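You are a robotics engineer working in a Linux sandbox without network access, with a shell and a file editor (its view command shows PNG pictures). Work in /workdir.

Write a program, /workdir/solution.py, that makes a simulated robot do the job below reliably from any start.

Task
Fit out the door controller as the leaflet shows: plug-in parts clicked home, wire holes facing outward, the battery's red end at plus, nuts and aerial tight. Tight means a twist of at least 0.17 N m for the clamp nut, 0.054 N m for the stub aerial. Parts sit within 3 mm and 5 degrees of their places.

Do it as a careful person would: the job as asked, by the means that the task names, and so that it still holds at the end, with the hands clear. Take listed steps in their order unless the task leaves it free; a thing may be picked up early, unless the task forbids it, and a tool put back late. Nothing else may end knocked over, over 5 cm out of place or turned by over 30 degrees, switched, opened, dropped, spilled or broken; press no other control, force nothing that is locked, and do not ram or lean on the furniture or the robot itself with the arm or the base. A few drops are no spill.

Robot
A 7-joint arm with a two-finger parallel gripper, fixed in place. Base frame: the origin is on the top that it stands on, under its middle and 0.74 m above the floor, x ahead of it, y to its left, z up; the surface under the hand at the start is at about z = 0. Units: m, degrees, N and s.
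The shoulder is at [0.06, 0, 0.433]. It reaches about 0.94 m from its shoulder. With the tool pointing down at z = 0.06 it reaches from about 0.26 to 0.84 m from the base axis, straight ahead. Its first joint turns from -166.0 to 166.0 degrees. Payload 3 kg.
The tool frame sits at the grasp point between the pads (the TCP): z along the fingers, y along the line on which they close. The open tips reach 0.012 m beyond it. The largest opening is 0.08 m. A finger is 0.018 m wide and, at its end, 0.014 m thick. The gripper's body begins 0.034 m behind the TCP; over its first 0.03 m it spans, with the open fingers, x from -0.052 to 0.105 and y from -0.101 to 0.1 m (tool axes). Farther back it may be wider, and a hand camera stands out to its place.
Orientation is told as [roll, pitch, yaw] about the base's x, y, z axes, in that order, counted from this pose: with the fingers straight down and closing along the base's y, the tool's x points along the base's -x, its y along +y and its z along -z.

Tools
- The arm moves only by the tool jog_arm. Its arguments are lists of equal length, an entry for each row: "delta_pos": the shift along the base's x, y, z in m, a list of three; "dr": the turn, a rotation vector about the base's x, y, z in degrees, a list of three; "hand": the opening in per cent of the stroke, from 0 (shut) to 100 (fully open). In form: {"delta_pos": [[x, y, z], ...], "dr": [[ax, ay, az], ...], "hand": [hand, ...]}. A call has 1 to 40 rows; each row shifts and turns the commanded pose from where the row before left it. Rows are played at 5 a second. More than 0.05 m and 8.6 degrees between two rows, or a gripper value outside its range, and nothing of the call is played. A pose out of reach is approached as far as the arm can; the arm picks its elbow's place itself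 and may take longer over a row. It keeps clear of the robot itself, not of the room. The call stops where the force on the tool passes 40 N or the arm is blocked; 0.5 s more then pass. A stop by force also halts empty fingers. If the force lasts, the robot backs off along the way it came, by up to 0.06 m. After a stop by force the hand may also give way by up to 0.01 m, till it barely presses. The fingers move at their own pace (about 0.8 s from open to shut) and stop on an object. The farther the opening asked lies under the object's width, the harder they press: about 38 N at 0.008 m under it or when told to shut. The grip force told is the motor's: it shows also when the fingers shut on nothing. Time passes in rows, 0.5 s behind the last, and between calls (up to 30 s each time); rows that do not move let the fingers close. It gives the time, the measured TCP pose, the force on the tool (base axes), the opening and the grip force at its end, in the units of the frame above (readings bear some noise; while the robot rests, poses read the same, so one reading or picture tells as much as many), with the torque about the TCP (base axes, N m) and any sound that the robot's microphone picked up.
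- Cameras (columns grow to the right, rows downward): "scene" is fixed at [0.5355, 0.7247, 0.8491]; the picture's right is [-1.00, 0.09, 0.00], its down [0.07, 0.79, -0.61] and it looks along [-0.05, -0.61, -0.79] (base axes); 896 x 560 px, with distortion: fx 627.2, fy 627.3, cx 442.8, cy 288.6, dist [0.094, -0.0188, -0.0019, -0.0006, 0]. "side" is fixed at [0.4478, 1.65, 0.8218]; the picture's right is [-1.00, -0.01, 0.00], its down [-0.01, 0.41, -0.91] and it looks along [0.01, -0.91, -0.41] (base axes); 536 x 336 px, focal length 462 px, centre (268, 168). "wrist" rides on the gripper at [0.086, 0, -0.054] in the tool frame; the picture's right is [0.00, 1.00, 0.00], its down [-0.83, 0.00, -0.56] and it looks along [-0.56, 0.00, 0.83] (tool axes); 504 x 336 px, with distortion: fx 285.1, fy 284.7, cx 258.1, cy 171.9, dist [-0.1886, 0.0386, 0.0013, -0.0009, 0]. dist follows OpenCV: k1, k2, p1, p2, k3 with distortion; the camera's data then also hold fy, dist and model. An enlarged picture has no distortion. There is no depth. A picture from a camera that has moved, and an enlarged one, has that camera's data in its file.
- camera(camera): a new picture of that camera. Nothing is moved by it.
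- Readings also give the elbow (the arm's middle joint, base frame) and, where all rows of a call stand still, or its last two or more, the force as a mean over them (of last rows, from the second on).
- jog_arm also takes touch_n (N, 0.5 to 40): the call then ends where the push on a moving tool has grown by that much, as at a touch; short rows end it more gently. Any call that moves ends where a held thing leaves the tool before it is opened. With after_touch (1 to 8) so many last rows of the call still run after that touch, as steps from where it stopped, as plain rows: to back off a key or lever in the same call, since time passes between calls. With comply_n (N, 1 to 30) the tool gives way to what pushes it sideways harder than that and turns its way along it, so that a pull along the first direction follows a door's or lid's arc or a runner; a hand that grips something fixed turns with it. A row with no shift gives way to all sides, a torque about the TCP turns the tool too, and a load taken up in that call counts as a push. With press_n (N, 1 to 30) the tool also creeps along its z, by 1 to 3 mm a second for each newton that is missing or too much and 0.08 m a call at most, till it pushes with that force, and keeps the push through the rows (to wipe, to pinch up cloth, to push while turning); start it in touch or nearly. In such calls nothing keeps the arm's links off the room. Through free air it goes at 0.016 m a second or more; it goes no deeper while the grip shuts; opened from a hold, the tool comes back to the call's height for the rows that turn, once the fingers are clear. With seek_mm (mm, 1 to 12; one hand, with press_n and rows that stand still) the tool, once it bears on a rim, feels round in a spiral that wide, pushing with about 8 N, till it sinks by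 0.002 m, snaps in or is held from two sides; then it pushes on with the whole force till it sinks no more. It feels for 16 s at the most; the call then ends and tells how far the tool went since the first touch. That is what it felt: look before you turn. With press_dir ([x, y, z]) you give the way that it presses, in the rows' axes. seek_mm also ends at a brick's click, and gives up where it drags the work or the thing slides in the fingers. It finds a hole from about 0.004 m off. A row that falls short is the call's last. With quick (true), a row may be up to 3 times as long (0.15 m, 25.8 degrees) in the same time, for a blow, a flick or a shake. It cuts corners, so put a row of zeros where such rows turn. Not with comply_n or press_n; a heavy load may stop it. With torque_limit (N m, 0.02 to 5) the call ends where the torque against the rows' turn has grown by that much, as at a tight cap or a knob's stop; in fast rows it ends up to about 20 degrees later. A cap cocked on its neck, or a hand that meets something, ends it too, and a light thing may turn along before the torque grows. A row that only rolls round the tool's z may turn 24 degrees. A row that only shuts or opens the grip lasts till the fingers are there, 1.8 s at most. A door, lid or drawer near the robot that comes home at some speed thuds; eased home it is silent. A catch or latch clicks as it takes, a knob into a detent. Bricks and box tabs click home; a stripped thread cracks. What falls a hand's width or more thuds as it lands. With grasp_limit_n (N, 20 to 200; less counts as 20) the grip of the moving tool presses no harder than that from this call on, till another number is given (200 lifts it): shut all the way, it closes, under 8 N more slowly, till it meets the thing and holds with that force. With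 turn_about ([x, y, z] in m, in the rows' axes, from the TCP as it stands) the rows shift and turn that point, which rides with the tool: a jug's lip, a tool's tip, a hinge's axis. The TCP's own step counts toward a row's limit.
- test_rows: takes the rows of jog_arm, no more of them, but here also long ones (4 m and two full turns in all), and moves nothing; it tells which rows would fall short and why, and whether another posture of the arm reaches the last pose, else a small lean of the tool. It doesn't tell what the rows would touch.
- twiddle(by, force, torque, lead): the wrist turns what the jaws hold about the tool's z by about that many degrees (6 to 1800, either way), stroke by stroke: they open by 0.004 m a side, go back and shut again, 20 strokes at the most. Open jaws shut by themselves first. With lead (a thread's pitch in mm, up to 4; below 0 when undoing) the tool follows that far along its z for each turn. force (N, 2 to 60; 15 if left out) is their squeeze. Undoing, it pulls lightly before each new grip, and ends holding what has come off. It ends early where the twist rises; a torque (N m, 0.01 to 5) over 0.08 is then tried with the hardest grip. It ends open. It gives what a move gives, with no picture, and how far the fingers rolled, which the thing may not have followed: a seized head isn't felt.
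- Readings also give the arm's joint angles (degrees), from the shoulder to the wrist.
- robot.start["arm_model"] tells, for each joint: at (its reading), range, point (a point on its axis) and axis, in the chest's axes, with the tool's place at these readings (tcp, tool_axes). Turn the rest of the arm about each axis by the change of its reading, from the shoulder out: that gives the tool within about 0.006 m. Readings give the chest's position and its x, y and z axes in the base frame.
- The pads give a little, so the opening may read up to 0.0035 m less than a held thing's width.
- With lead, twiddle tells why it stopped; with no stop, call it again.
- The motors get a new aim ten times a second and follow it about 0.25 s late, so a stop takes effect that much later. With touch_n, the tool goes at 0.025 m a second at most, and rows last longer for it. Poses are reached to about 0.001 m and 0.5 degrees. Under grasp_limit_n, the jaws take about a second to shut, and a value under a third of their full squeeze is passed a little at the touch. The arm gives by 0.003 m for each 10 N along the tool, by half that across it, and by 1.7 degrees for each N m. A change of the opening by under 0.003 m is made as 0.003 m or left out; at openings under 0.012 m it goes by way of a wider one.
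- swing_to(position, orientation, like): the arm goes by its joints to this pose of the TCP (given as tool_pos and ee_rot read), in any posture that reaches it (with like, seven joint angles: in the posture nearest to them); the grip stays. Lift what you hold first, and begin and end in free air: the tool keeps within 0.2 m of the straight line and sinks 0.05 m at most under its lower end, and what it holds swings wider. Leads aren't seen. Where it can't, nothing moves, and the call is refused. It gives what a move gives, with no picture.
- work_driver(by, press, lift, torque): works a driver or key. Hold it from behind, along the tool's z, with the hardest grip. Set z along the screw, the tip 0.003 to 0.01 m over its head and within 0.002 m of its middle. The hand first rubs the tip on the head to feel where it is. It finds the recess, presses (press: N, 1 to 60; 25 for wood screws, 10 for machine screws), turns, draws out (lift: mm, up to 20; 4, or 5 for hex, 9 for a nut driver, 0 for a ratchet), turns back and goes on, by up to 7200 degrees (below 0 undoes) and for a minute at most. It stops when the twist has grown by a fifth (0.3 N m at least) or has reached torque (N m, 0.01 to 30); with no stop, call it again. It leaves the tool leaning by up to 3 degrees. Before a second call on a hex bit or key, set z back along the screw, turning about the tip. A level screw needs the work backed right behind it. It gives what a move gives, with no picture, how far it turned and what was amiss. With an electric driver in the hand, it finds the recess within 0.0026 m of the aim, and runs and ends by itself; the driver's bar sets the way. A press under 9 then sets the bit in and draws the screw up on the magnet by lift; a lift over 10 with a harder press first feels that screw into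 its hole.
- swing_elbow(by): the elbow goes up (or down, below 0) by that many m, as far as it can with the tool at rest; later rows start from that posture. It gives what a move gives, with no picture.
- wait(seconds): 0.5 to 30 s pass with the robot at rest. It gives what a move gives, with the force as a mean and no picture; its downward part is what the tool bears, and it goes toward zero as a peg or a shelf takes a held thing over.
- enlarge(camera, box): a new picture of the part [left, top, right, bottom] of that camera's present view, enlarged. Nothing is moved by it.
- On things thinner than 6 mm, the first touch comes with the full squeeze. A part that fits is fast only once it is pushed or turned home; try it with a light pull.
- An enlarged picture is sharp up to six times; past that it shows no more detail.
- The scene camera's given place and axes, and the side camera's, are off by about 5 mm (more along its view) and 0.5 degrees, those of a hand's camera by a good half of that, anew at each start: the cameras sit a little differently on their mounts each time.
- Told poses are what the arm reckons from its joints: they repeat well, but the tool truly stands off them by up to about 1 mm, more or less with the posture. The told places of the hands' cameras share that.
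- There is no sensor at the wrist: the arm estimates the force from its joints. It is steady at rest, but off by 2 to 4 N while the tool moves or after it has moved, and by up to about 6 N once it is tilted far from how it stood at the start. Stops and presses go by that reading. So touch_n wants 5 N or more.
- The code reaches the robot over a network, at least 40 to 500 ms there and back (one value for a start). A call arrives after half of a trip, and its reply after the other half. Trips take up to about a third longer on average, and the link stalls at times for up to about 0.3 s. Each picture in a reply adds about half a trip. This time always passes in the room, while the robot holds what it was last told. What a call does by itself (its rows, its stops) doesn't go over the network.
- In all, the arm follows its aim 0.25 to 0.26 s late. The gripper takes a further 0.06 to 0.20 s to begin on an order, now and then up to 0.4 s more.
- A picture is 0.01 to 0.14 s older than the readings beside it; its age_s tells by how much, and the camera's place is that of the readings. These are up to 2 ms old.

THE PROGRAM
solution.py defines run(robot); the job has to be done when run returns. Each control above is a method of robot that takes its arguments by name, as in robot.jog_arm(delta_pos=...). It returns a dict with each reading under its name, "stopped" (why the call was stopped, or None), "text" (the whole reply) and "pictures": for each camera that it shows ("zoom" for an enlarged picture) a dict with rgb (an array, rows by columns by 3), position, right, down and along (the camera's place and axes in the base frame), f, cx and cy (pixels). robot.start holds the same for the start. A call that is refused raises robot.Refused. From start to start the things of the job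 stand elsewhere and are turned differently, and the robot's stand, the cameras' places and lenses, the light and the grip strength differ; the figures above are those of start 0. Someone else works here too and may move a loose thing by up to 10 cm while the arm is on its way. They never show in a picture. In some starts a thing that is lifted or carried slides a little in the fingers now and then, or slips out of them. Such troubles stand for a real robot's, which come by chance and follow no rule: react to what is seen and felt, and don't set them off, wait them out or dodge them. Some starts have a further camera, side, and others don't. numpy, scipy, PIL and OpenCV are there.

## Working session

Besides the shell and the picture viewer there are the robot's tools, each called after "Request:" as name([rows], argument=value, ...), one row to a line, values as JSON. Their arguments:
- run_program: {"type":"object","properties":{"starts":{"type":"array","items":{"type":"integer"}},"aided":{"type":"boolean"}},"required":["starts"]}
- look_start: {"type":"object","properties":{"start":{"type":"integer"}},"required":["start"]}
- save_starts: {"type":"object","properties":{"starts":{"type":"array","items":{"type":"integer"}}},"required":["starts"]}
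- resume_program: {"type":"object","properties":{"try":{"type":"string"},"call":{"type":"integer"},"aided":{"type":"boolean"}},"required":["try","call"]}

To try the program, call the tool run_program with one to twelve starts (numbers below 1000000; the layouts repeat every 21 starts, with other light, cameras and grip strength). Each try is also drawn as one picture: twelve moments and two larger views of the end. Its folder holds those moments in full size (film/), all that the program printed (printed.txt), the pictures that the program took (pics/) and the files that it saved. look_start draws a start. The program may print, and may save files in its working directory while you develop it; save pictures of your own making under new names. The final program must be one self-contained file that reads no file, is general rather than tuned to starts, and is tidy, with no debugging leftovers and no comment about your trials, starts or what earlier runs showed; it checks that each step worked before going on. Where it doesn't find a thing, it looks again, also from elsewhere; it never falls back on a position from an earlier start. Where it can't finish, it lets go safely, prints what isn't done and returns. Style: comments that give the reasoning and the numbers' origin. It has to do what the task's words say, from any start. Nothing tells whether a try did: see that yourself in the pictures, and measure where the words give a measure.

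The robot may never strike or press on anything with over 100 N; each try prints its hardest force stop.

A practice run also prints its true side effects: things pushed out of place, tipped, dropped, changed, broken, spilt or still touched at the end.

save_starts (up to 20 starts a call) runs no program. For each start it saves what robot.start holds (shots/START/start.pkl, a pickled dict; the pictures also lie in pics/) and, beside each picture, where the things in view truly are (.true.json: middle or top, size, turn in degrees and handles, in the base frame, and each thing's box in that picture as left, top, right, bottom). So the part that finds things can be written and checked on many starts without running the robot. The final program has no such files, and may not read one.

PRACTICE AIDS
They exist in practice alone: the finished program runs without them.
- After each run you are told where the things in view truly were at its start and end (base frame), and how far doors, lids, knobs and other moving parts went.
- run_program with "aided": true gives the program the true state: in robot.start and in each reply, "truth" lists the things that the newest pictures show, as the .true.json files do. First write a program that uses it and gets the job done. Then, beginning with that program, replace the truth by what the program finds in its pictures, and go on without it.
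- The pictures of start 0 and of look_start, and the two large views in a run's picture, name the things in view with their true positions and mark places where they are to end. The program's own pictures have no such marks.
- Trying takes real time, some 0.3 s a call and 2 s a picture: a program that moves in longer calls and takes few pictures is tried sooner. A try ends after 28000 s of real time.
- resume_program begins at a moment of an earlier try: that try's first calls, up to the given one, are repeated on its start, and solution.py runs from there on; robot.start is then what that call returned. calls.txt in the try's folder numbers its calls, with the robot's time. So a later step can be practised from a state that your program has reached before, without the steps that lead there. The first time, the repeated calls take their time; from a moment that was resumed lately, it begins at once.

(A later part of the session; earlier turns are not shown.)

```bash
cd /workdir && cat src/k_plan.py src/i_table.py; cat dbg.py
```

```text
# ---------------------------------------------------------------- choosing grasps

# The pad's face in the tool's x and z: its middle and half its size.
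PAD_MIDDLE, PAD_HALF = 3 * MM, 8.75 * MM
# How much wider than the part the jaws stand: to take it, and to let go of it between neighbours.
TAKING, LEAVING = 0.008, 0.004
STEEPEST = 62  # degrees; with more lean the hand would meet the table before the fingers do


class Grasps:
    """All ways to hold a kind of part: TCP poses in its frame, turned in steps of 5 degrees about the closing axis."""

    def __init__(self, kind):
        rows = []
        for group, ((axis, block), sign, angle) in enumerate(itertools.product(kind.grips, (1, -1), range(0, 360, 5))):
            size, centre = np.r_[block[:2], block[3] - block[2]] * MM, Z * np.mean(block[2:]) * MM
            side = np.cross(Z, axis)
            along = turn(axis, angle) @ -Z
            R = np.c_[np.cross(sign * axis, along), sign * axis, along]
            extents = abs(size @ side), size[2]
            face = np.array([u * extents[0] * side + v * extents[1] * Z for u, v in itertools.product(np.linspace(-0.45, 0.45, 10), repeat=2)])
            # The pads may sit off the face's middle, towards the hand, to keep the finger tips off the ground.
            offsets = []
            for direction, extent in zip((side, Z), extents):
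                steps = np.arange(0, extent / 2 + 1.4 * PAD_HALF, np.clip(extent / 7, MM, 6 * MM))
                square = abs(along @ direction) < 0.2
                offsets.append(np.outer(np.r_[steps, -steps[1:]] if square else -np.sign(along @ direction) * steps, direction))
            pads = (offsets[0][:, None] + offsets[1]).reshape(-1, 3)
            touched = (np.abs((face - pads[:, None]) @ R[:, ::2]) < PAD_HALF).all(-1)
            area = extents[0] * extents[1] / (170 * MM ** 2)
            share = np.minimum(touched.mean(1) * max(area, 1), 1)
            # A grip far from the middle lets the part's weight, or the push into its seat, turn it between the pads.
            lever = touched @ face / np.maximum(touched.sum(1), 1)[:, None]
            lever = np.abs(lever @ side) + 0.3 * np.abs(lever[:, 2])
            palm = (kind.shape.corners @ along).min() - (centre + pads) @ along + PAD_MIDDLE > -0.028
            cost = 0.8 * (1 - share) ** 2 + 25 * lever + 0.3 * max(1 - area, 0)
            for k in np.flatnonzero((share > 0.2) & palm):
                rows.append((pose(centre + pads[k] - PAD_MIDDLE * along, R), size @ axis, group, cost[k]))
        self.T, self.width, self.group, self.cost = (np.array(column) for column in zip(*rows))


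grasps = functools.cache(Grasps)


def spread(width, slack):
    """The opening round a part. Under 12 mm the jaws would go by way of a wider one."""
    return max(width + slack, 0.013)


def crowding(room, T, width, opening, shut_room=None):
    """A cost for each TCP pose: zero with plenty of room round hand and fingers, infinite where they would touch."""
    cost = np.full(len(T), np.inf)
    i = np.flatnonzero(room.gap(T, np.vstack([fingers(opening, FINGER.corners), HAND_OUTLINE]), 1) > 0.0007)
    i = i[room.gap(T[i], fingers(opening, FINGER_SKIN), 1) > 0.0007]
    i = i[(shut_room or room).gap(T[i], fingers(width, FINGER_SKIN[FINGER_SKIN[:, 1] < 3 * MM]), 0) > 0.0005]
    body = room.gap(T[i], HAND_SKIN, 5)
    i, body = i[body > 0.0025], body[body > 0.0025]
    tips = room.gap(T[i], fingers(opening, FINGER_SKIN[FINGER_SKIN[:, 2] > -0.012]), 3)
    cost[i] = 0.3 * np.clip(1 - tips / 0.003, 0, 1) + 0.5 * np.clip(1 - body / 0.012, 0, 1) ** 2
    return cost


def fit(room, ways, T, slack, allowed=True, shut_room=None, reach=True):
    """The cost of each grasp on a part at T (one pose, or one for each grasp)."""
    hands = T @ ways.T
    cost = np.full(len(hands), np.inf, np.float32)
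    usable = allowed & (hands[:, 2, 2] < -np.cos(np.radians(STEEPEST))) & (np.abs(hands[:, 2, 1]) < 0.4)
    for width in np.unique(ways.width[usable]):
        i = np.flatnonzero(usable & (ways.width == width))
        cost[i] = crowding(room, hands[i], width, spread(width, slack), shut_room)
    i = np.flatnonzero(np.isfinite(cost))
    if reach and len(i):
        # Grasps of one attitude lie within a few mm of each other, so the arm is tried for the farthest of them.
        i = i[np.argsort(-np.linalg.norm(hands[i, :3, 3] - room.joints.shoulder, axis=1))]
        _, first, member = np.unique(ways.group[i], return_index=True, return_inverse=True)
        cost[i] += room.reach(hands[i[first]])[1][member]
    return cost


def tipped(kind, ways, T, degrees):
    """For each grasp, the part's pose when it is set down short of T by a tilt that spares the hand as much lean."""
    hands = T @ ways.T
    axes = hands[:, :3, 1] * np.sign(hands[:, 2, :1])
    poses = np.tile(T, (len(hands), 1, 1))
    poses[:, :3, :3] = Rotation.from_rotvec(np.radians(degrees) * axes).as_matrix() @ T[:3, :3]
    poses[:, :3, 3] = apply(T, kind.shape.middle) - poses[:, :3, :3] @ kind.shape.middle
    return grounded(kind.shape, poses, apply(T, kind.shape.corners)[:, 2].min())


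class Stage:
    """A way to lay a part down on open ground, and what each grasp costs there to put it and to take it."""

    # A part that is let go up to 10 degrees short of its rest falls into it; the narrowest, a plug's nose, tips at 14.
    TILTS = np.array([0, 5, 10])

    def __init__(self, kind, T, guess=None):
        self.kind, self.T, self.sure = kind, T, False
        if guess:
            self.put, self.take = guess.put, guess.take

    def work_out(self, room, allowed=True, reach=True):
        ways = grasps(self.kind)
        self.take = fit(room, ways, self.T, TAKING, allowed, reach=reach)
        leaning = allowed & ((self.T @ ways.T)[:, 2, 2] > -0.87)
        puts = [self.take] + [fit(room, ways, tipped(self.kind, ways, self.T, tilt), TAKING, leaning, reach=reach) + 0.003 * tilt ** 2 for tilt in self.TILTS[1:]]
        self.put, self.tilt, self.sure = np.min(puts, 0), self.TILTS[np.argmin(puts, 0)], reach
        if not reach:
            # Until the arm has been tried on it, a stage is taken to cost a little more than a good one does.
            self.put, self.take = self.put + 0.3, self.take + 0.3
        return self


@functools.cache
def open_stages(kind):
    """The part's rests on an empty table. A fuse or card on its blades is no rest."""
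    empty = Room(None, (0, 0))
    rests = [up for up in kind.rests if up[2] < 1 or kind not in (RED_FUSE, PURPLE_FUSE, CARD)]
    return [Stage(kind, grounded(kind.shape, pose(-upright(up) @ kind.shape.middle, upright(up)), 0)).work_out(empty, reach=False) for up in rests]


def variants(kind, T):
    """The poses that describe the same part; for a round one, starting from that with its x level."""
    if kind.same is ALL_ROUND and abs(T[2, 2]) < 0.998:
        T = T @ pose(R=turn(Z, -np.degrees(np.arctan2(T[2, 0], T[2, 1]))))
    return [T @ S for S in kind.same]


def seat_costs(kind, room, seat):
    """The cost of each grasp for the move into the seat, for each of the poses in which the part fits it."""
    ways = grasps(kind)
    lean = np.degrees(np.arccos(np.abs(ways.T[:, 2, 2]).clip(0, 1)))
    if kind.fixing == 'screw':
        # The wrist turns about the tool's own axis, so that has to be the thread's.
        allowed = (lean < 1) & (np.hypot(ways.T[:, 0, 3], ways.T[:, 1, 3]) < 0.1 * MM)
    else:
        allowed = lean < (STEEPEST if kind.fixing == 'click' else 21)
    seats = [seat @ S for S in kind.same]
    return seats, np.array([fit(room, ways, T, LEAVING, allowed) + lean / 70 for T in seats], np.float32)


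# hand is the TCP pose at which the jaws shut, from `opening` to about `width`; grasp is that pose in the part's frame.
# goal is the part's next pose, in its seat if `seats`; it is None where the part is only to be brought into the open.
Move = collections.namedtuple('Move', 'hand width opening grasp goal seats')


def reluctance(hands, shunned):
    """A cost for being like one of the TCP poses that have failed before."""
    return sum((0.7 * (np.abs(hands - hand) < [0.2, 0.2, 0.2, 0.012]).all((1, 2)) for hand in shunned), np.zeros(len(hands)))


def plan(part, room, room_with, seat, spots, shunned, stops_left):
    """The first move of the cheapest way to take a part to its seat, laying it down at most `stops_left` times; or None."""
    kind, ways = part.kind, grasps(part.kind)
    seats, into = seat_costs(kind, room, seat)
    into += [reluctance(T @ ways.T, shunned) for T in seats]
    starts = variants(kind, part.T)
    out = np.array([fit(room_with, ways, T, TAKING, shut_room=room) + reluctance(T @ ways.T, shunned) for T in starts])
    stages = [Stage(kind, pose(spot, turn(Z, yaw)) @ stage.T, stage) for spot in spots for yaw in range(0, 360, 30) for stage in open_stages(kind)]
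    own, seated = (ways.cost + 1).astype(np.float32), into.min(0)
    for _ in range(60):
        put, take = np.array([stage.put for stage in stages]), np.array([stage.take for stage in stages])
        # held[n][g] is the cost from holding the part by grasp g to its seat with at most n stops, lying[n][k] from stage k.
        held, lying = [seated], []
        for _ in range(stops_left):
            lying.append((take + (own + held[-1])).min(1))
            held.append(np.minimum(seated, (put + lying[-1][:, None]).min(0)))
        total = out + own + held[-1]
        if not np.isfinite(total.min()):
            return None
        start, first = np.unravel_index(total.argmin(), total.shape)
        g, stops = first, []
        for n in reversed(range(stops_left)):
            if held[n + 1][g] >= seated[g]:
                break
            stops.append(stages[(put[:, g] + lying[n]).argmin()])
            g = (stops[-1].take + own + held[n]).argmin()
        doubtful = [stage for stage in stops if not stage.sure]
        if not doubtful:
            goal = tipped(kind, ways, stops[0].T, stops[0].tilt[first])[first] if stops else seats[into[:, first].argmin()]
            width, grasp = ways.width[first], ways.T[first]
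            return Move(starts[start] @ grasp, width, spread(width, TAKING), grasp, goal, not stops)
        stage = doubtful[0].work_out(room, np.isfinite(doubtful[0].put))
        stage.put += reluctance(stage.T @ ways.T, shunned)
    return None


def snatch(part, room, room_with, shunned):
    """A move that only gets a part out of a tight place, the hand turned and tilted in any way that fits in there; or None.

    The pads need not meet its faces squarely: they turn it to themselves, or hold it by two corners.
    """
    shape = part.kind.shape
    points = apply(part.T, np.vstack([piece.rim(max(shape.radius / 9, 1.5 * MM)) for piece in shape.pieces])) - part.middle
    offsets = np.linspace(-1, 1, 9) * max(shape.radius - 0.008, 0.009)
    backs = np.array([-1.5, 0, 1, 2, 3, 4, 5, 6, 7, 8, 9, 10, 12, 14]) * MM + max(points[:, 2].max() - 0.012, 0)
    rows = []
    for yaw, lean, roll in itertools.product(range(0, 360, 10), (0, 15, 30, 45, -15, -30), (0, 10, -10, 20, -20)):
        R = spin(2, yaw) @ spin(1, lean) @ spin(0, roll) @ DOWN
        x, y, z = (points @ R).T
        # The part's extent between the fingers, for each place of the pads and for their last few mm left out.
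        beside, beyond = np.abs(x - offsets[:, None]) - PAD_HALF, z + backs[:, None] - PAD_HALF
        sides = []
        for rim, tip in ((-MM, -MM), (1.5 * MM, 2 * MM), (0, 5 * MM)):
            inside = (beside[:, None] < -rim) & (beyond < -tip)
            sides.append([np.where(inside, s * y, -1).max(-1) for s in (1, -1)])
        width, firm, deep = np.sum(sides, 1).clip(0)
        askew = np.degrees(np.arccos(np.abs(R[:, 1] @ part.T[:3, :3]).max()))
        # Where the part is widest at the pads' very rim, the squeeze tends to drive it out; a long one swings wide as it turns.
        cost = (150 * (width - firm) + 0.5 * (1 - deep / np.maximum(width, MM)) + 20 * (np.abs(offsets)[:, None] + np.abs(backs))
                + askew * shape.radius + abs(lean) / 200 + abs(roll) / 50)
        for i, j in zip(*np.nonzero((firm > 0.7 * width) & (firm > 0.004) & (width < 0.06))):
            middle = (sides[0][0][i, j] - sides[0][1][i, j]) / 2
            rows.append((cost[i, j], width[i, j], *(R @ [offsets[i], middle, -backs[j] - PAD_MIDDLE]), *R.ravel()))
    rows = np.array(sorted(rows)).reshape(-1, 14)
    hands = np.tile(pose(), (len(rows), 1, 1))
    hands[:, :3, 3], hands[:, :3, :3] = part.middle + rows[:, 2:5], rows[:, 5:].reshape(-1, 3, 3)
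    own, widths = rows[:, 0] + reluctance(hands, shunned), np.round(rows[:, 1] / 0.002) * 0.002
    best, least = None, np.inf
    for first in range(0, len(rows), 3000):
        chunk = first + np.flatnonzero(own[first:first + 3000] < least)
        for width, slack in itertools.product(np.unique(widths[chunk]), (0.016, 0.01, 0.006)):
            i = chunk[widths[chunk] == width]
            cost = own[i] + crowding(room_with, hands[i], 0.7 * width, spread(width, slack), room) + 0.15 * (slack < TAKING)
            i, cost = i[cost < least], cost[cost < least]
            if len(i):
                cost += room.reach(hands[i])[1]
                if cost.min() < least:
                    hand, least = hands[i[cost.argmin()]], cost.min()
                    best = Move(hand, width, spread(width, slack), inv(part.T) @ hand, None, False)
    return best


# ---------------------------------------------------------------- the table from above

CELL = 3 * MM
# The cells of the plan in the board's frame, at about half the height of a part that lies on the table.
CELLS = np.stack([*np.meshgrid(np.arange(-220, 220) * CELL, np.arange(-160, 140) * CELL), np.full((300, 440), 0.012)], -1)


def disc(diameter):
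    return cv2.getStructuringElement(cv2.MORPH_ELLIPSE, (int(diameter / CELL) | 1,) * 2)


def sight(view, grid, room):
    """How well a view shows each cell: best from straight above, not at all behind the fingers or something tall."""
    coarse = room.in_sight(view.eye, grid[2::4, 2::4]).astype(np.uint8)
    free = cv2.resize(cv2.erode(coarse, None), grid.shape[1::-1], interpolation=cv2.INTER_NEAREST)
    return (unit(view.eye - grid)[..., 2] ** 4 * free * sample(view, uncovered(view), grid) * view.shows(grid, 4)).astype(np.float32)


def table_and_clutter(views, white, board, room):
    """The cells of the table top, and the height of loose cloth and other big coloured things on each cell."""
    grid = apply(board, CELLS * [1, 1, 0])
    weight, mat, plain = np.full(grid.shape[:2], 1e-9), 0, 0
    for view in views:
        share = sight(view, grid, room)
        shade = shades(sample(view, cv2.GaussianBlur(view.rgb, (0, 0), 1.5), grid) / white)
        green = (misfit(shade, 'mat') < 2.5) & (shade[..., 2] > 0.06)
        weight, mat, plain = weight + share, mat + share * green, plain + share * (green | (np.hypot(shade[..., 1], shade[..., 2]) < 0.16))
    mat = cv2.morphologyEx((mat > 0.5 * weight).astype(np.uint8), cv2.MORPH_OPEN, disc(0.03))
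    table = cv2.fillConvexPoly(np.zeros_like(mat), cv2.convexHull(cv2.findNonZero(mat)), 1)
    # No part is wide enough to hold a disc of 45 mm; the circuit board is green but known.
    coloured = (plain < 0.15 * weight) & (weight > 1e-6) & (room.height(grid, 8) < 0.015)
    heap = cv2.morphologyEx(cv2.morphologyEx(coloured.astype(np.uint8), cv2.MORPH_CLOSE, disc(0.01)), cv2.MORPH_OPEN, disc(0.045))
    # A heap of cloth is taken to rise twice as fast as it runs in from its rim, to 0.16 m at most.
    return cv2.erode(table, disc(0.02)) > 0, np.minimum(2 * CELL * cv2.distanceTransform(heap, cv2.DIST_L2, 5), 0.16)


def strange_edges(view, things):
    """An image that marks the edges which none of the known things explains."""
    scale = view.f / view.eye[2] * MM
    known = 1 - uncovered(view)
    for shape, T in things:
        if shape is BOARD:
            # The second piece is the label, whose print is no news.
            cv2.fillConvexPoly(known, outline(view, apply(T, shape.pieces[1].corners)), 1, shift=4)
            for piece in shape.pieces:
                for a, b in view.project(apply(T, piece.edges)).clip(-9000, 9000).astype(int).tolist():
                    cv2.line(known, a, b, 1)
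        else:
            cv2.fillConvexPoly(known, outline(view, apply(T, shape.corners)), 1, shift=4)
    u, v = view.edges[0].round().astype(int).T
    image = np.zeros(known.shape, np.float32)
    image[v, u] = view.edges[2] * scale * (cv2.dilate(known, np.ones((2 * int(2.5 * scale) + 1,) * 2, np.uint8))[v, u] == 0)
    return cv2.GaussianBlur(image, (0, 0), 1.5 * scale)


class Glance:
    """What a view shows on the cells of the plan, set against the things that never move."""

    def __init__(self, view, white, board, things, room):
        grid = apply(board, CELLS)
        grid[..., 2] = np.maximum(grid[..., 2], np.minimum(room.height(grid), 0.03))
        share = sight(view, grid, room)
        self.view, self.cells = view, np.nonzero(share)
        self.pixels = tuple(view.project(grid[self.cells]).round().astype(np.int16).T[::-1])
        shade, ground = backdrop(view, white, things, 2.5 * MM * view.f / view.eye[2])
        self.share, self.shade, self.ground = share[self.cells], shade[self.pixels], ground[self.pixels]
        # The folds of coloured cloth are edges too, but of no part.
        self.edges = strange_edges(view, things)[self.pixels] * (np.abs(self.shade[:, 1]) < 0.16)


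def trace(kind, glances, others, likely):
    """A plan of how much each cell looks like a part of this kind, leaving out the other parts that are known.

    likely weighs the cells by whether a part can lie there at all.
    """
    total, weight = np.zeros(CELLS.shape[:2]), np.full(CELLS.shape[:2], 0.02)
    for glance in glances:
        view = glance.view
        covered = np.zeros(view.rgb.shape[:2], np.uint8)
        for shape, T in others:
            cv2.fillConvexPoly(covered, outline(view, apply(T, shape.middle + (shape.corners - shape.middle) * (1 + 0.009 / shape.size))), 1, shift=4)
        # Grey, white and black parts hardly stand out from the board and its shadows, so their edges have to count too.
        found = np.maximum(likeness(glance.shade, glance.ground, kind.paint), 0) + 4 * kind.pale * glance.edges
        total[glance.cells] += glance.share * found * (1 - covered[glance.pixels])
        weight[glance.cells] += glance.share
    # A spot of the part's size counts, a wide patch such as a cloth does not.
    size, mean = 0.4 * kind.shape.radius / CELL, likely * total / weight
    return cv2.GaussianBlur(mean, (0, 0), size) - cv2.GaussianBlur(mean, (0, 0), 2.5 * size)


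def find_leaflet(views, board):
    """The leaflet stands behind the board, facing it; its outline in the views tells just where."""
    flat = np.diag(np.array([0.03, 0.03, 1e-4, 1e-3, 1e-3, 0.07]) ** -2.0)
    fits = []
    for x in (-0.04, 0, 0.04):
        guess = board @ pose((x, 0.19, 0))
        T = refine(LEAFLET, guess, views, (12, 12, 9, 9, 6, 6, 4, 4, 3, 3, 2, 2), (guess, flat))[0]
        fits.append((sum(agreement(LEAFLET, T, view, 2.0)[1] for view in views), x, T))
    return max(fits)[2]


# ======== development only: logging wrappers
import pickle,time,os
_out=open('out.txt','w');_t0=time.time();_S={'n':0,'t':0,'img':0}
np.set_printoptions(precision=2,suppress=True,linewidth=200)
def P(*x): print(_S['n'],round(_S['t']),*x,file=_out,flush=True)
U6=np.array([1e3,1e3,1e3,57.3,57.3,57.3])
def _pack(v): return dict(jpg=cv2.imencode('.png',v.rgb)[1],f=v.f,c=v.centre,T=v.T,told=v.told,bl=[b[1] for b in v.blockers])
def _draw(view,shape,T,bl=()):
    im=(255*(view.rgb/255.)**.7).astype(np.uint8)[:,:,::-1].copy();i=shape.visible(T,view,bl)
    a=view.project(apply(T,shape.points[i]-shape.strokes[i]*.25));b=view.project(apply(T,shape.points[i]+shape.strokes[i]*.25))
    for p,q in zip((a*16).astype(int).tolist(),(b*16).astype(int).tolist()): cv2.line(im,p,q,(255,0,255),1,cv2.LINE_AA,4)
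    return im
_tf=open('truth.txt','w')
def _truth(r):
    try:
        t=r.get('truth') or [];t=t['things'] if isinstance(t,dict) else t;key=_S.get('kind','? ?').split()
        for x in t:
            if key[0] in x['name'] and key[-1] in x['name']: print(_S['n'],x['name'],x.get('centre'),x.get('yaw'),x.get('tilt'),x.get('foot_top_z'),file=_tf,flush=True)
    except Exception as e: print(repr(e),file=_tf)
def _save(tag,im,obj=None):
    _S['img']+=1;n=f"d{_S['img']:03d}_{tag}".replace(' ','_');cv2.imwrite(n+'.jpg',im)
    if obj is not None: pickle.dump(obj,open(n+'.pkl','wb'))
    return n[:4]
class _Robot:
    def __init__(s,r): s.r=r;s.start=r.start;s.Refused=r.Refused;s.calls=open('texts.txt','w')
    def __getattr__(s,k):
        f=getattr(s.r,k)
        def g(**a):
            _S['n']+=1
            try: r=f(**a)
            except s.Refused as e: P('  REFUSED',k,str(e)[:150],'from',_S.get('q'),a if k=='swing_to' else '');raise
            _S['t']=r.get('time_s',_S['t']);_S['q']=r.get('joint angles');o={x:y for x,y in a.items() if x not in('delta_pos','dr','hand','position','orientation','like','box','camera')}
            if k=='enlarge': _truth(r)
            else:
                print(_S['n'],k,o,np.sum(a.get('delta_pos',[[0]]),0)*1e3,a.get('hand',[''])[-1],r['text'].replace('\n',' | '),file=s.calls,flush=True)
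                extra={x:y for x,y in r.items() if x not in('stopped','text','time_s','tool_pos','ee_rot','ft_force','ft_torque','opening','finger_force','joint angles','elbow','pictures','chest position','chest axes','truth','stops so far','mean force') and not x.startswith(('joints allow','stopped in'))}
                if o or r.get('stopped') or extra: P('   ',k[:3],o,(np.sum(a.get('delta_pos',[[0]]),0)*1e3).round(1),'z',round(r['tool_pos'][2]*1e3,1),'F',r['ft_force'],'o',round(r['opening']*1e3,1),str(r.get('stopped') or '')[:60],str(extra or '')[:200])
            return r
        return g
def _wrap(owner,name,after):
    f=owner[name] if isinstance(owner,dict) else getattr(owner,name)
    def g(*a,**k):
        t=time.process_time()
        try: r=f(*a,**k)
        except Trouble as e: P('TROUBLE in',name,e);raise
        if after: after(r,time.process_time()-t,*a,**k)
        return r
    owner.__setitem__(name,g) if isinstance(owner,dict) else setattr(owner,name,g)
_G=globals()
def _a(r,dt,kind,views,white,things,seeds,shifts):
    n=_save('study_'+kind.name,np.hstack([_draw(v,kind.shape,r[0],things)[:,86:418] for v in views]),dict(kind=kind.name,views=[_pack(v) for v in views],T=r[0],white=white,seed=seeds[0],shifts=shifts))
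    P('  interpret',n,kind.name,len(views),'score',round(float(r[1])),'lead',round(min(float(r[2]),999)),r[3],(apply(r[0],kind.shape.middle)*1e3).round(1),'up',r[0][2,:3],round(dt,1))
_wrap(_G,'interpret',_a)
def _a(r,dt,shape,T,views,sigmas,prior=None,blockers=()):
    who=__import__('sys')._getframe(2).f_code.co_name
    if who in('interpret','calibrate','find_leaflet'): return
    if who=='interpret': return
    n=_save(who,np.hstack([_draw(v,shape,r[0],blockers) for v in views]),dict(views=[_pack(v) for v in views],T=T,R=r[0],prior=prior))
    d=difference(r[0],T);c=apply(T,shape.middle) if shape is not CHASSIS else views[0].on_level(views[0].size/2,.025)
    d[:3]=apply(r[0]@inv(T),c)-c;P('  ',who,n,(d*U6).round(1))
_wrap(_G,'refine',_a)
_judge=judge
def judge(*a):
    f=_judge(*a)
    def g(U): r=f(U);_S.setdefault('sh',[]).append(r);return r
    return g
_wrap(Job,'look_again',lambda *a:P('     shares',_S.pop('sh')[-1]))
_wrap(_G,'match_board',lambda r,dt,*a:P('match_board',round(r[1],2)))
def _a(r,dt,T,stations,c):
    P('calibrate',len(stations),r[0][:3,3]*1e3,round(np.degrees(np.arctan2(r[0][1,0],r[0][0,0])),2),difference(r[1],pose())*U6,round(dt,1))
    pickle.dump(dict(T=T,stations=[[_pack(v) for v in s] for s in stations],r=r),open('cal.pkl','wb'))
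_wrap(_G,'calibrate',_a)
def _a(r,dt,part,*a):
    if r is None: return P('PLAN none',part.kind.name,round(dt,1))
    g=r.grasp;lean=lambda H:round(np.degrees(np.arccos(min(-H[2,2],1)))*np.sign(H[2,0]+1e-9))
    P('PLAN',part.kind.name,'up',part.T[2,:3],'width',round(r.width*1e3,1),round(r.opening*1e3),'at',(g[:3,3]*1e3).round(1),'lean',lean(r.hand),'SNATCH' if r.goal is None else (lean(r.goal@g),'SEAT' if r.seats else f'stage {(r.goal[:2,3]*1e3).round()} up {r.goal[2,:3]}'),round(dt,1))
_wrap(_G,'plan',_a);_wrap(_G,'snatch',_a)
_chk=Hold.check
def _check(h):
    T0=h.T;_S['sh']=[];r=_chk(h);d=difference(h.T,T0);c=h.kind.shape.middle;d[:3]=apply(h.T,c)-apply(T0,c)
    P('   CHECK',r,np.array([x[0] for x in _S.pop('sh')]),'moved' if d.any() else '',(d*U6).round(1) if d.any() else '');return r
Hold.check=_check
_wrap(Arm,'push',lambda r,dt,a,T,f:P('   PUSH',f,'left',round(r*1e3,1),'clicked',a.clicked))
_wrap(Job,'line_up',lambda r,dt,j,seat:P('   LINEUP shift',((r-seat)[:3,3]*1e3).round(1)))
_wrap(Job,'enter',lambda r,dt,j,seat:P('   ENTERED at',((r-seat)[:3,3]*1e3).round(1),'off',(((j.arm.T@j.hold.T)-seat)[:3,3]*1e3).round(1)))
_wrap(Job,'screw',lambda r,dt,j,seat:P('   SCREWED',r))
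_wrap(Job,'recover',lambda r,dt,j,t:P('RECOVERED from',t))
_wrap(Bench,'off_seat',lambda r,dt,b,p:P('   off_seat',round(r[0]*1e3,1),round(r[1]*1e3,1),round(r[2],1)) if r[0]<.02 else None)
_wrap(Room,'low_route',lambda r,dt,*a:P('   low_route',None if r is None else len(r),round(dt,1)))
def _state(b): return dict(board=b.board,leaflet=b.leaflet,white=b.white,table=b.table,heap=b.heap,corr=b.arm.correction,parts=[(p.T,p.fitted) for p in b.parts],heights=b.cluttered.heights,centre=b.cluttered.centre)
def _dump(b,name):
    import zlib;open(name,'wb').write(zlib.compress(pickle.dumps(_state(b)),1))
_wrap(Bench,'take_stock',lambda r,dt,b:(P('stock missing',[p.kind.name for p in b.parts if p.T is None],round(dt),'MB',__import__('resource').getrusage(0).ru_maxrss//1024),_dump(b,'stock.pkz')))
_wrap(Bench,'survey',lambda r,dt,b,*a:P('survey',len(r)//4,round(dt)))
_wrap(Bench,'__init__',lambda r,dt,b,*a:P('bench',round(dt)))
_wrap(Job,'fit',lambda r,dt,j,p:(P('FITTED' if p.fitted else 'FAILED',p.kind.name,'cpu',round(time.process_time()),'real',round(time.time()-_t0)),_dump(j.bench,f'state{j.bench.parts.index(p):02d}.pkz')))
def _a(r,dt,room,q0,q1,load):
    if r is None:
        import zlib;P('   NO ROUTE',_S['n'],q0,q1);open(f"noroute{_S['n']}.pkz",'wb').write(zlib.compress(pickle.dumps((room.centre,room.heights,room.lid,q0,q1,load)),1))
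_wrap(Room,'route',_a)
_fit=Job.fit
def _f(j,p): _S['kind']=p.kind.name;return _fit(j,p)
Job.fit=_f
_work=Job.work
def _w(j):
    try: _work(j)
    except Exception: P(__import__('traceback').format_exc());raise
Job.work=_w
for _n in('take','put','seat'): _wrap(Job,_n,None)
_wrap(Bench,'find_again',lambda r,dt,b,p:P('find_again',p.kind.name,r))
_run=run
def run(robot): _run(_Robot(robot))
```

```bash
cd /workdir && cat lg.py; ls runs/014_start8 | head -30; python3 lg.py runs/014_start8/out.txt | awk '$1>=660 && $1<=790' | cut -c1-230
```

```text
import sys,re
for l in open(sys.argv[1]):
    l=re.sub(r"\"joints allow a turn about the tool's z of\": \[[^]]*\],? ?","",l)
    l=re.sub(r"'stops so far': '[^']*',? ?","",l)
    l=l.replace("'mean force': ","mf");l=re.sub(r"stopped in row (\d+): the force on the tool changed by as much a?",r"TOUCH\1",l)
    l=re.sub(r"'stopped in row.*$","",l);l=re.sub(r"\{,? ?\}","",l);l=re.sub(r" +"," ",l).replace('[ ','[').replace(' ]',']')
    print(l.rstrip())
cal.pkl
calls.txt
d001_study_blue_plug.jpg
d001_study_blue_plug.pkl
d002_study_green_plug.jpg
d002_study_green_plug.pkl
d003_study_purple_fuse.jpg
d003_study_purple_fuse.pkl
d004_study_relay.jpg
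d004_study_relay.pkl
d005_study_relay.jpg
d005_study_relay.pkl
d006_study_orange_plug.jpg
d006_study_orange_plug.pkl
d007_study_battery.jpg
d007_study_battery.pkl
d008_study_radio_module.jpg
d008_study_radio_module.pkl
d009_study_grey_plug.jpg
d009_study_grey_plug.pkl
d010_study_battery_clamp.jpg
d010_study_battery_clamp.pkl
d011_study_red_fuse.jpg
d011_study_red_fuse.pkl
d012_study_clamp_nut.jpg
d012_study_clamp_nut.pkl
d013_study_clamp_nut.jpg
d013_study_clamp_nut.pkl
d014_study_speech_card.jpg
d014_study_speech_card.pkl
661 950 line_up d168 [0.2 -0.5 -1.1 -0.1 -0.2 0.1]
661 950 LINEUP shift [0.1 -0.4 -1.]
662 952 jog {'touch_n': 10} [0. -0.4 0.] z 107.2 F [-0.1, -0.4, 1.4] o 19.2
663 956 jog {'touch_n': 10} [0. 0. -33.] z 79.2 F [-0.3, 0.1, -0.1] o 19.2 TOUCH20
663 956 PUSH 10 left 0.8 clicked True
663 956 ENTERED at [0. 0. 0.] off [0.4 -0.5 0.8]
665 960 jog {'touch_n': 32} [0. 0. 55.] z 134.0 F [0.4, -1.3, -0.5] o 24.1
669 965 interpret d169 battery clamp 2 score 234 lead 999 [0.81 -0.05] [309.9 -235.9 67.9] up [0.01 0. 1.] 0.5
669 965 find_again battery clamp True
669 965 off_seat 0.5 -0.3 0.3
669 965 FITTED battery clamp cpu 162 real 2498
669 965 PLAN none clamp nut 2.0
669 965 PLAN clamp nut up [0.21 0.97 0.1] width 16.0 32 at [2.6 12. 8.9] lean 0 SNATCH 4.9
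673 977 look_again d170 [0.1 0.3 0.2 -0.1 1. 1.2]
673 977 shares [0.8 0.59]
675 982 jog {'touch_n': 7} [0. 0. -61.2] z 21.2 F [0.4, 0.1, 1.5] o 32.2
676 982 look_again d171 [-0. 0.1 0.2 -0.1 0.7 0.5]
676 982 shares [0.81 0.16]
678 986 jog {'touch_n': 32} [0. 0. 60.8] z 81.4 F [-0.1, -0.4, -0.6] o 15.5
678 986 low_route 3 0.0
683 994 jog {'touch_n': 6} [0. 0. -44.] z 31.3 F [0.6, 1.0, 1.6] o 15.5
684 997 jog {'touch_n': 5} [0. 0. -16.] z 21.3 F [0.8, 1.1, 2.1] o 15.5 TOUCH9
685 998 jog {'touch_n': 5} [0. 0. -5.3] z 21.2 F [0.4, 0.9, 1.4] o 15.5 TOUCH3
688 1002 jog {'touch_n': 32} [0. 0. 20.3] z 42.2 F [0.0, 1.1, 0.0] o 24.4
689 1004 jog {'touch_n': 32} [0. 0. 21.8] z 64.0 F [-0.9, 1.2, 0.4] o 24.4
693 1007 interpret d172 clamp nut 2 score 306 lead 116 [0.78 0.76] [-118. -368.9 10.3] up [0.15 0.98 0.12] 1.1
693 1007 PLAN clamp nut up [0.15 0.98 0.12] width 23.2 31 at [0. 7.3 18.2] lean -33 (50, 'stage [471. -55.] up [0. 0. 1.]') 1.6
697 1019 look_again d173 [-1.4 -1.3 -0.2 0.1 -0. -0.]
697 1019 shares [0.86 0.75]
699 1022 jog {'touch_n': 7} [0. 0. -48.2] z 18.8 F [-0.2, -0.2, 0.5] o 31.4
700 1022 look_again d174 [0.6 1.1 -0.7 0.4 -0.2 0.5]
700 1022 shares [0.78 -0.07]
702 1024 fit d175 [-0.1 0. 0.1 -0.1 0.1 -0.1]
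702 1024 fit d176 [-0.2 -0.3 0.1 -0. -0. -0.]
703 1027 jog {'touch_n': 32} [0. 0. 54.9] z 73.6 F [-1.2, -0.8, -1.6] o 21.8
703 1027 low_route 7 0.0
711 1037 fit d177 [-0. -0. -0.1 0.1 -0. 0.]
711 1037 CHECK True [0.86 0.85]
713 1041 jog {'touch_n': 6} [0. 0. -49.2] z 22.8 F [0.5, 1.8, -0.1] o 21.8
714 1042 jog {'touch_n': 5} [0. 0. -6.] z 19.8 F [0.4, 1.5, 0.7] o 21.8 TOUCH4
715 1044 jog {'touch_n': 5} [0. 0. -3.1] z 19.7 F [0.8, 1.7, -0.1] o 21.8 TOUCH2
718 1047 jog {'touch_n': 32} [0. 0. 23.3] z 43.4 F [-0.2, 0.8, -1.7] o 30.7
719 1049 jog {'touch_n': 32} [0. 0. 23.2] z 66.4 F [0.1, 1.4, -1.1] o 30.7
723 1053 interpret d178 clamp nut 2 score 251 lead 72 [0.56 0.6] [470.1 -56.6 7.8] up [0. 0. 1.] 1.1
723 1053 PLAN clamp nut up [0. 0. 1.] width 23.2 31 at [0. 0. 16.2] lean 0 (0, 'SEAT') 7.6
727 1067 look_again d179 [-0.5 1.8 -0.4 -0.1 -0. 1.4]
727 1067 shares [0.82 0.55]
729 1071 jog {'touch_n': 7} [0. 0. -47.7] z 15.6 F [0.0, 0.1, 1.2] o 30.7
730 1071 look_again d180 [0.4 -0.2 -0.6 -0.3 -0.2 1.5]
730 1071 shares [0.84 0.01]
732 1072 fit d181 [0. 0.1 -0.1 -0.3 -0.1 0.]
732 1072 fit d182 [0.4 -0.3 -0.4 -0.3 -0.1 0.1]
733 1075 jog {'touch_n': 32} [0. 0. 53.] z 68.9 F [0.7, 0.2, -0.1] o 21.8
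733 1075 low_route 5 0.0
739 1083 fit d183 [-0.1 0.4 -0.3 -0.6 -0.3 0.]
739 1083 CHECK True [0.86 0.88]
741 1085 jog {'touch_n': 8} [0. 0. -15.9] z 107.9 F [-0.4, -0.9, 0.0] o 21.8
742 1085 fit d184 [-0.1 0.5 -0.3 -0.6 -0.3 0.]
742 1085 CHECK True [0.85 0.87]
744 1085 line_up d185 [0.7 0. -0.8 -0.3 -0.6 0.]
744 1085 LINEUP shift [0.2 0.3 -0.4]
745 1087 jog {'touch_n': 10} [0. 0.3 0.] z 107.8 F [-0.2, -0.5, -0.2] o 21.8
746 1090 jog {'touch_n': 6} [0. 0. -21.2] z 96.0 F [-0.6, -0.8, 1.0] o 21.8 TOUCH10
746 1090 PUSH 6 left 6.5 clicked True
746 1090 ENTERED at [0. 0. 0.] off [-0.1 -0.8 6.5]
747 1130 twi {'by': 720, 'force': 20, 'torque': 0.26, 'lead': 1.0} [0.] z 93.9 F [0.2, 0.3, 0.9] o 35.2 {'fingers rolled': 720.0, 'strokes': 5}
748 1131 jog {'touch_n': 10} [0.9 0.7 0.1] z 94.6 F [0.3, -0.2, 0.4] o 35.2
749 1181 twi {'by': 720, 'force': 20, 'torque': 0.26, 'lead': 1.0} [0.] z 92.5 F [-0.5, -0.7, -0.2] o 35.2 {'fingers rolled': 720.0, 'strokes': 6}
750 1182 jog {'touch_n': 10} [0.7 0.1 -0.5] z 92.7 F [-0.9, -0.3, -0.1] o 35.2
751 1233 twi {'by': 720, 'force': 20, 'torque': 0.26, 'lead': 1.0} [0.] z 90.5 F [0.4, 0.7, 0.8] o 35.2 {'fingers rolled': 720.0, 'strokes': 6}
752 1234 jog {'touch_n': 10} [0.8 -0.4 -0.5] z 90.3 F [0.2, 0.9, 1.0] o 35.2
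753 1262 twi {'by': 720, 'force': 20, 'torque': 0.26, 'lead': 1.0} [0.] z 88.9 F [0.0, 0.1, 0.4] o 34.8 the twist at the wrist rose to the torque asked for {'fingers rolled': 203.0, 'strokes': 4}
754 1262 jog {'touch_n': 10} [1. 0.3 0.6] z 90.0 F [-0.3, 0.3, -0.1] o 35.2
754 1262 SCREWED True
756 1265 jog {'touch_n': 32} [0. 0. 29.] z 118.0 F [0.2, -0.3, -0.9] o 35.2
760 1270 interpret d186 clamp nut 2 score 349 lead 999 [0.83 0.76] [344.3 -235.2 80.2] up [0.01 -0. 1.] 0.5
760 1270 find_again clamp nut True
760 1270 off_seat 1.0 -0.7 0.3
760 1270 FITTED clamp nut cpu 187 real 3420
760 1270 PLAN clamp nut up [0. -0. 1.] width 23.2 31 at [0. 0. 14.8] lean 0 (0, 'SEAT') 6.6
764 1283 look_again d187 [-1.1 -1.3 -0.3 -0.2 -0. -0.7]
764 1283 shares [0.89 0.64]
766 1286 jog {'touch_n': 7} [0. 0. -41.2] z 22.2 F [-0.3, 0.9, 1.4] o 31.1
767 1286 look_again d188 [-0. 0.5 -0.8 0. -0. 0.3]
767 1286 shares [0.85 0.11]
769 1288 fit d189 [-0.1 -0.1 0. 0.2 -0.1 -0.]
769 1288 fit d190 [-0.1 0.3 -0.1 0.1 -0.1 -0.]
770 1291 jog {'touch_n': 32} [0. 0. 45.5] z 67.5 F [-1.0, 0.0, -1.1] o 21.8
770 1291 low_route 7 0.0
778 1301 fit d191 [0.2 0. -0.2 -0.3 -0.1 -0.]
778 1301 CHECK True [0.87 0.87]
780 1303 jog {'touch_n': 8} [0. 0. -16.] z 107.0 F [0.2, 1.0, 0.5] o 21.8
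781 1303 fit d192 [0.3 0. -0.2 -0.2 -0.1 -0.]
781 1303 CHECK True [0.86 0.86]
783 1303 line_up d193 [1. 0.8 -1.1 -0.3 -0.2 0.]
783 1303 LINEUP shift [0.9 1.1 -1.2]
784 1305 jog {'touch_n': 10} [0.8 1.2 0.] z 107.0 F [-0.1, 0.5, -0.1] o 21.8
785 1307 jog {'touch_n': 6} [0. 0. -22.] z 98.2 F [0.1, 0.2, 0.7] o 21.8 TOUCH7
785 1307 PUSH 6 left 10.9 clicked True
786 1308 jog {'touch_n': 30} [0. 0. 3.] z 101.2 F [0.0, 0.2, -0.9] o 21.8
787 1308 fit d194 [0.5 0. -0.2 -0.2 0.6 -0.]
787 1308 CHECK True [0.82 0.88]
788 1309 jog {'touch_n': 10} [-1.5 0. 0.] z 101.1 F [0.1, -0.2, -0.7] o 21.8
789 1311 jog {'touch_n': 6} [0. 0. -16.7] z 96.0 F [-0.5, 0.3, 1.0] o 21.8 TOUCH6
789 1311 PUSH 6 left 8.7 clicked True
790 1312 jog {'touch_n': 30} [0. 0. 4.3] z 100.5 F [-0.4, 0.4, -1.6] o 21.8
```

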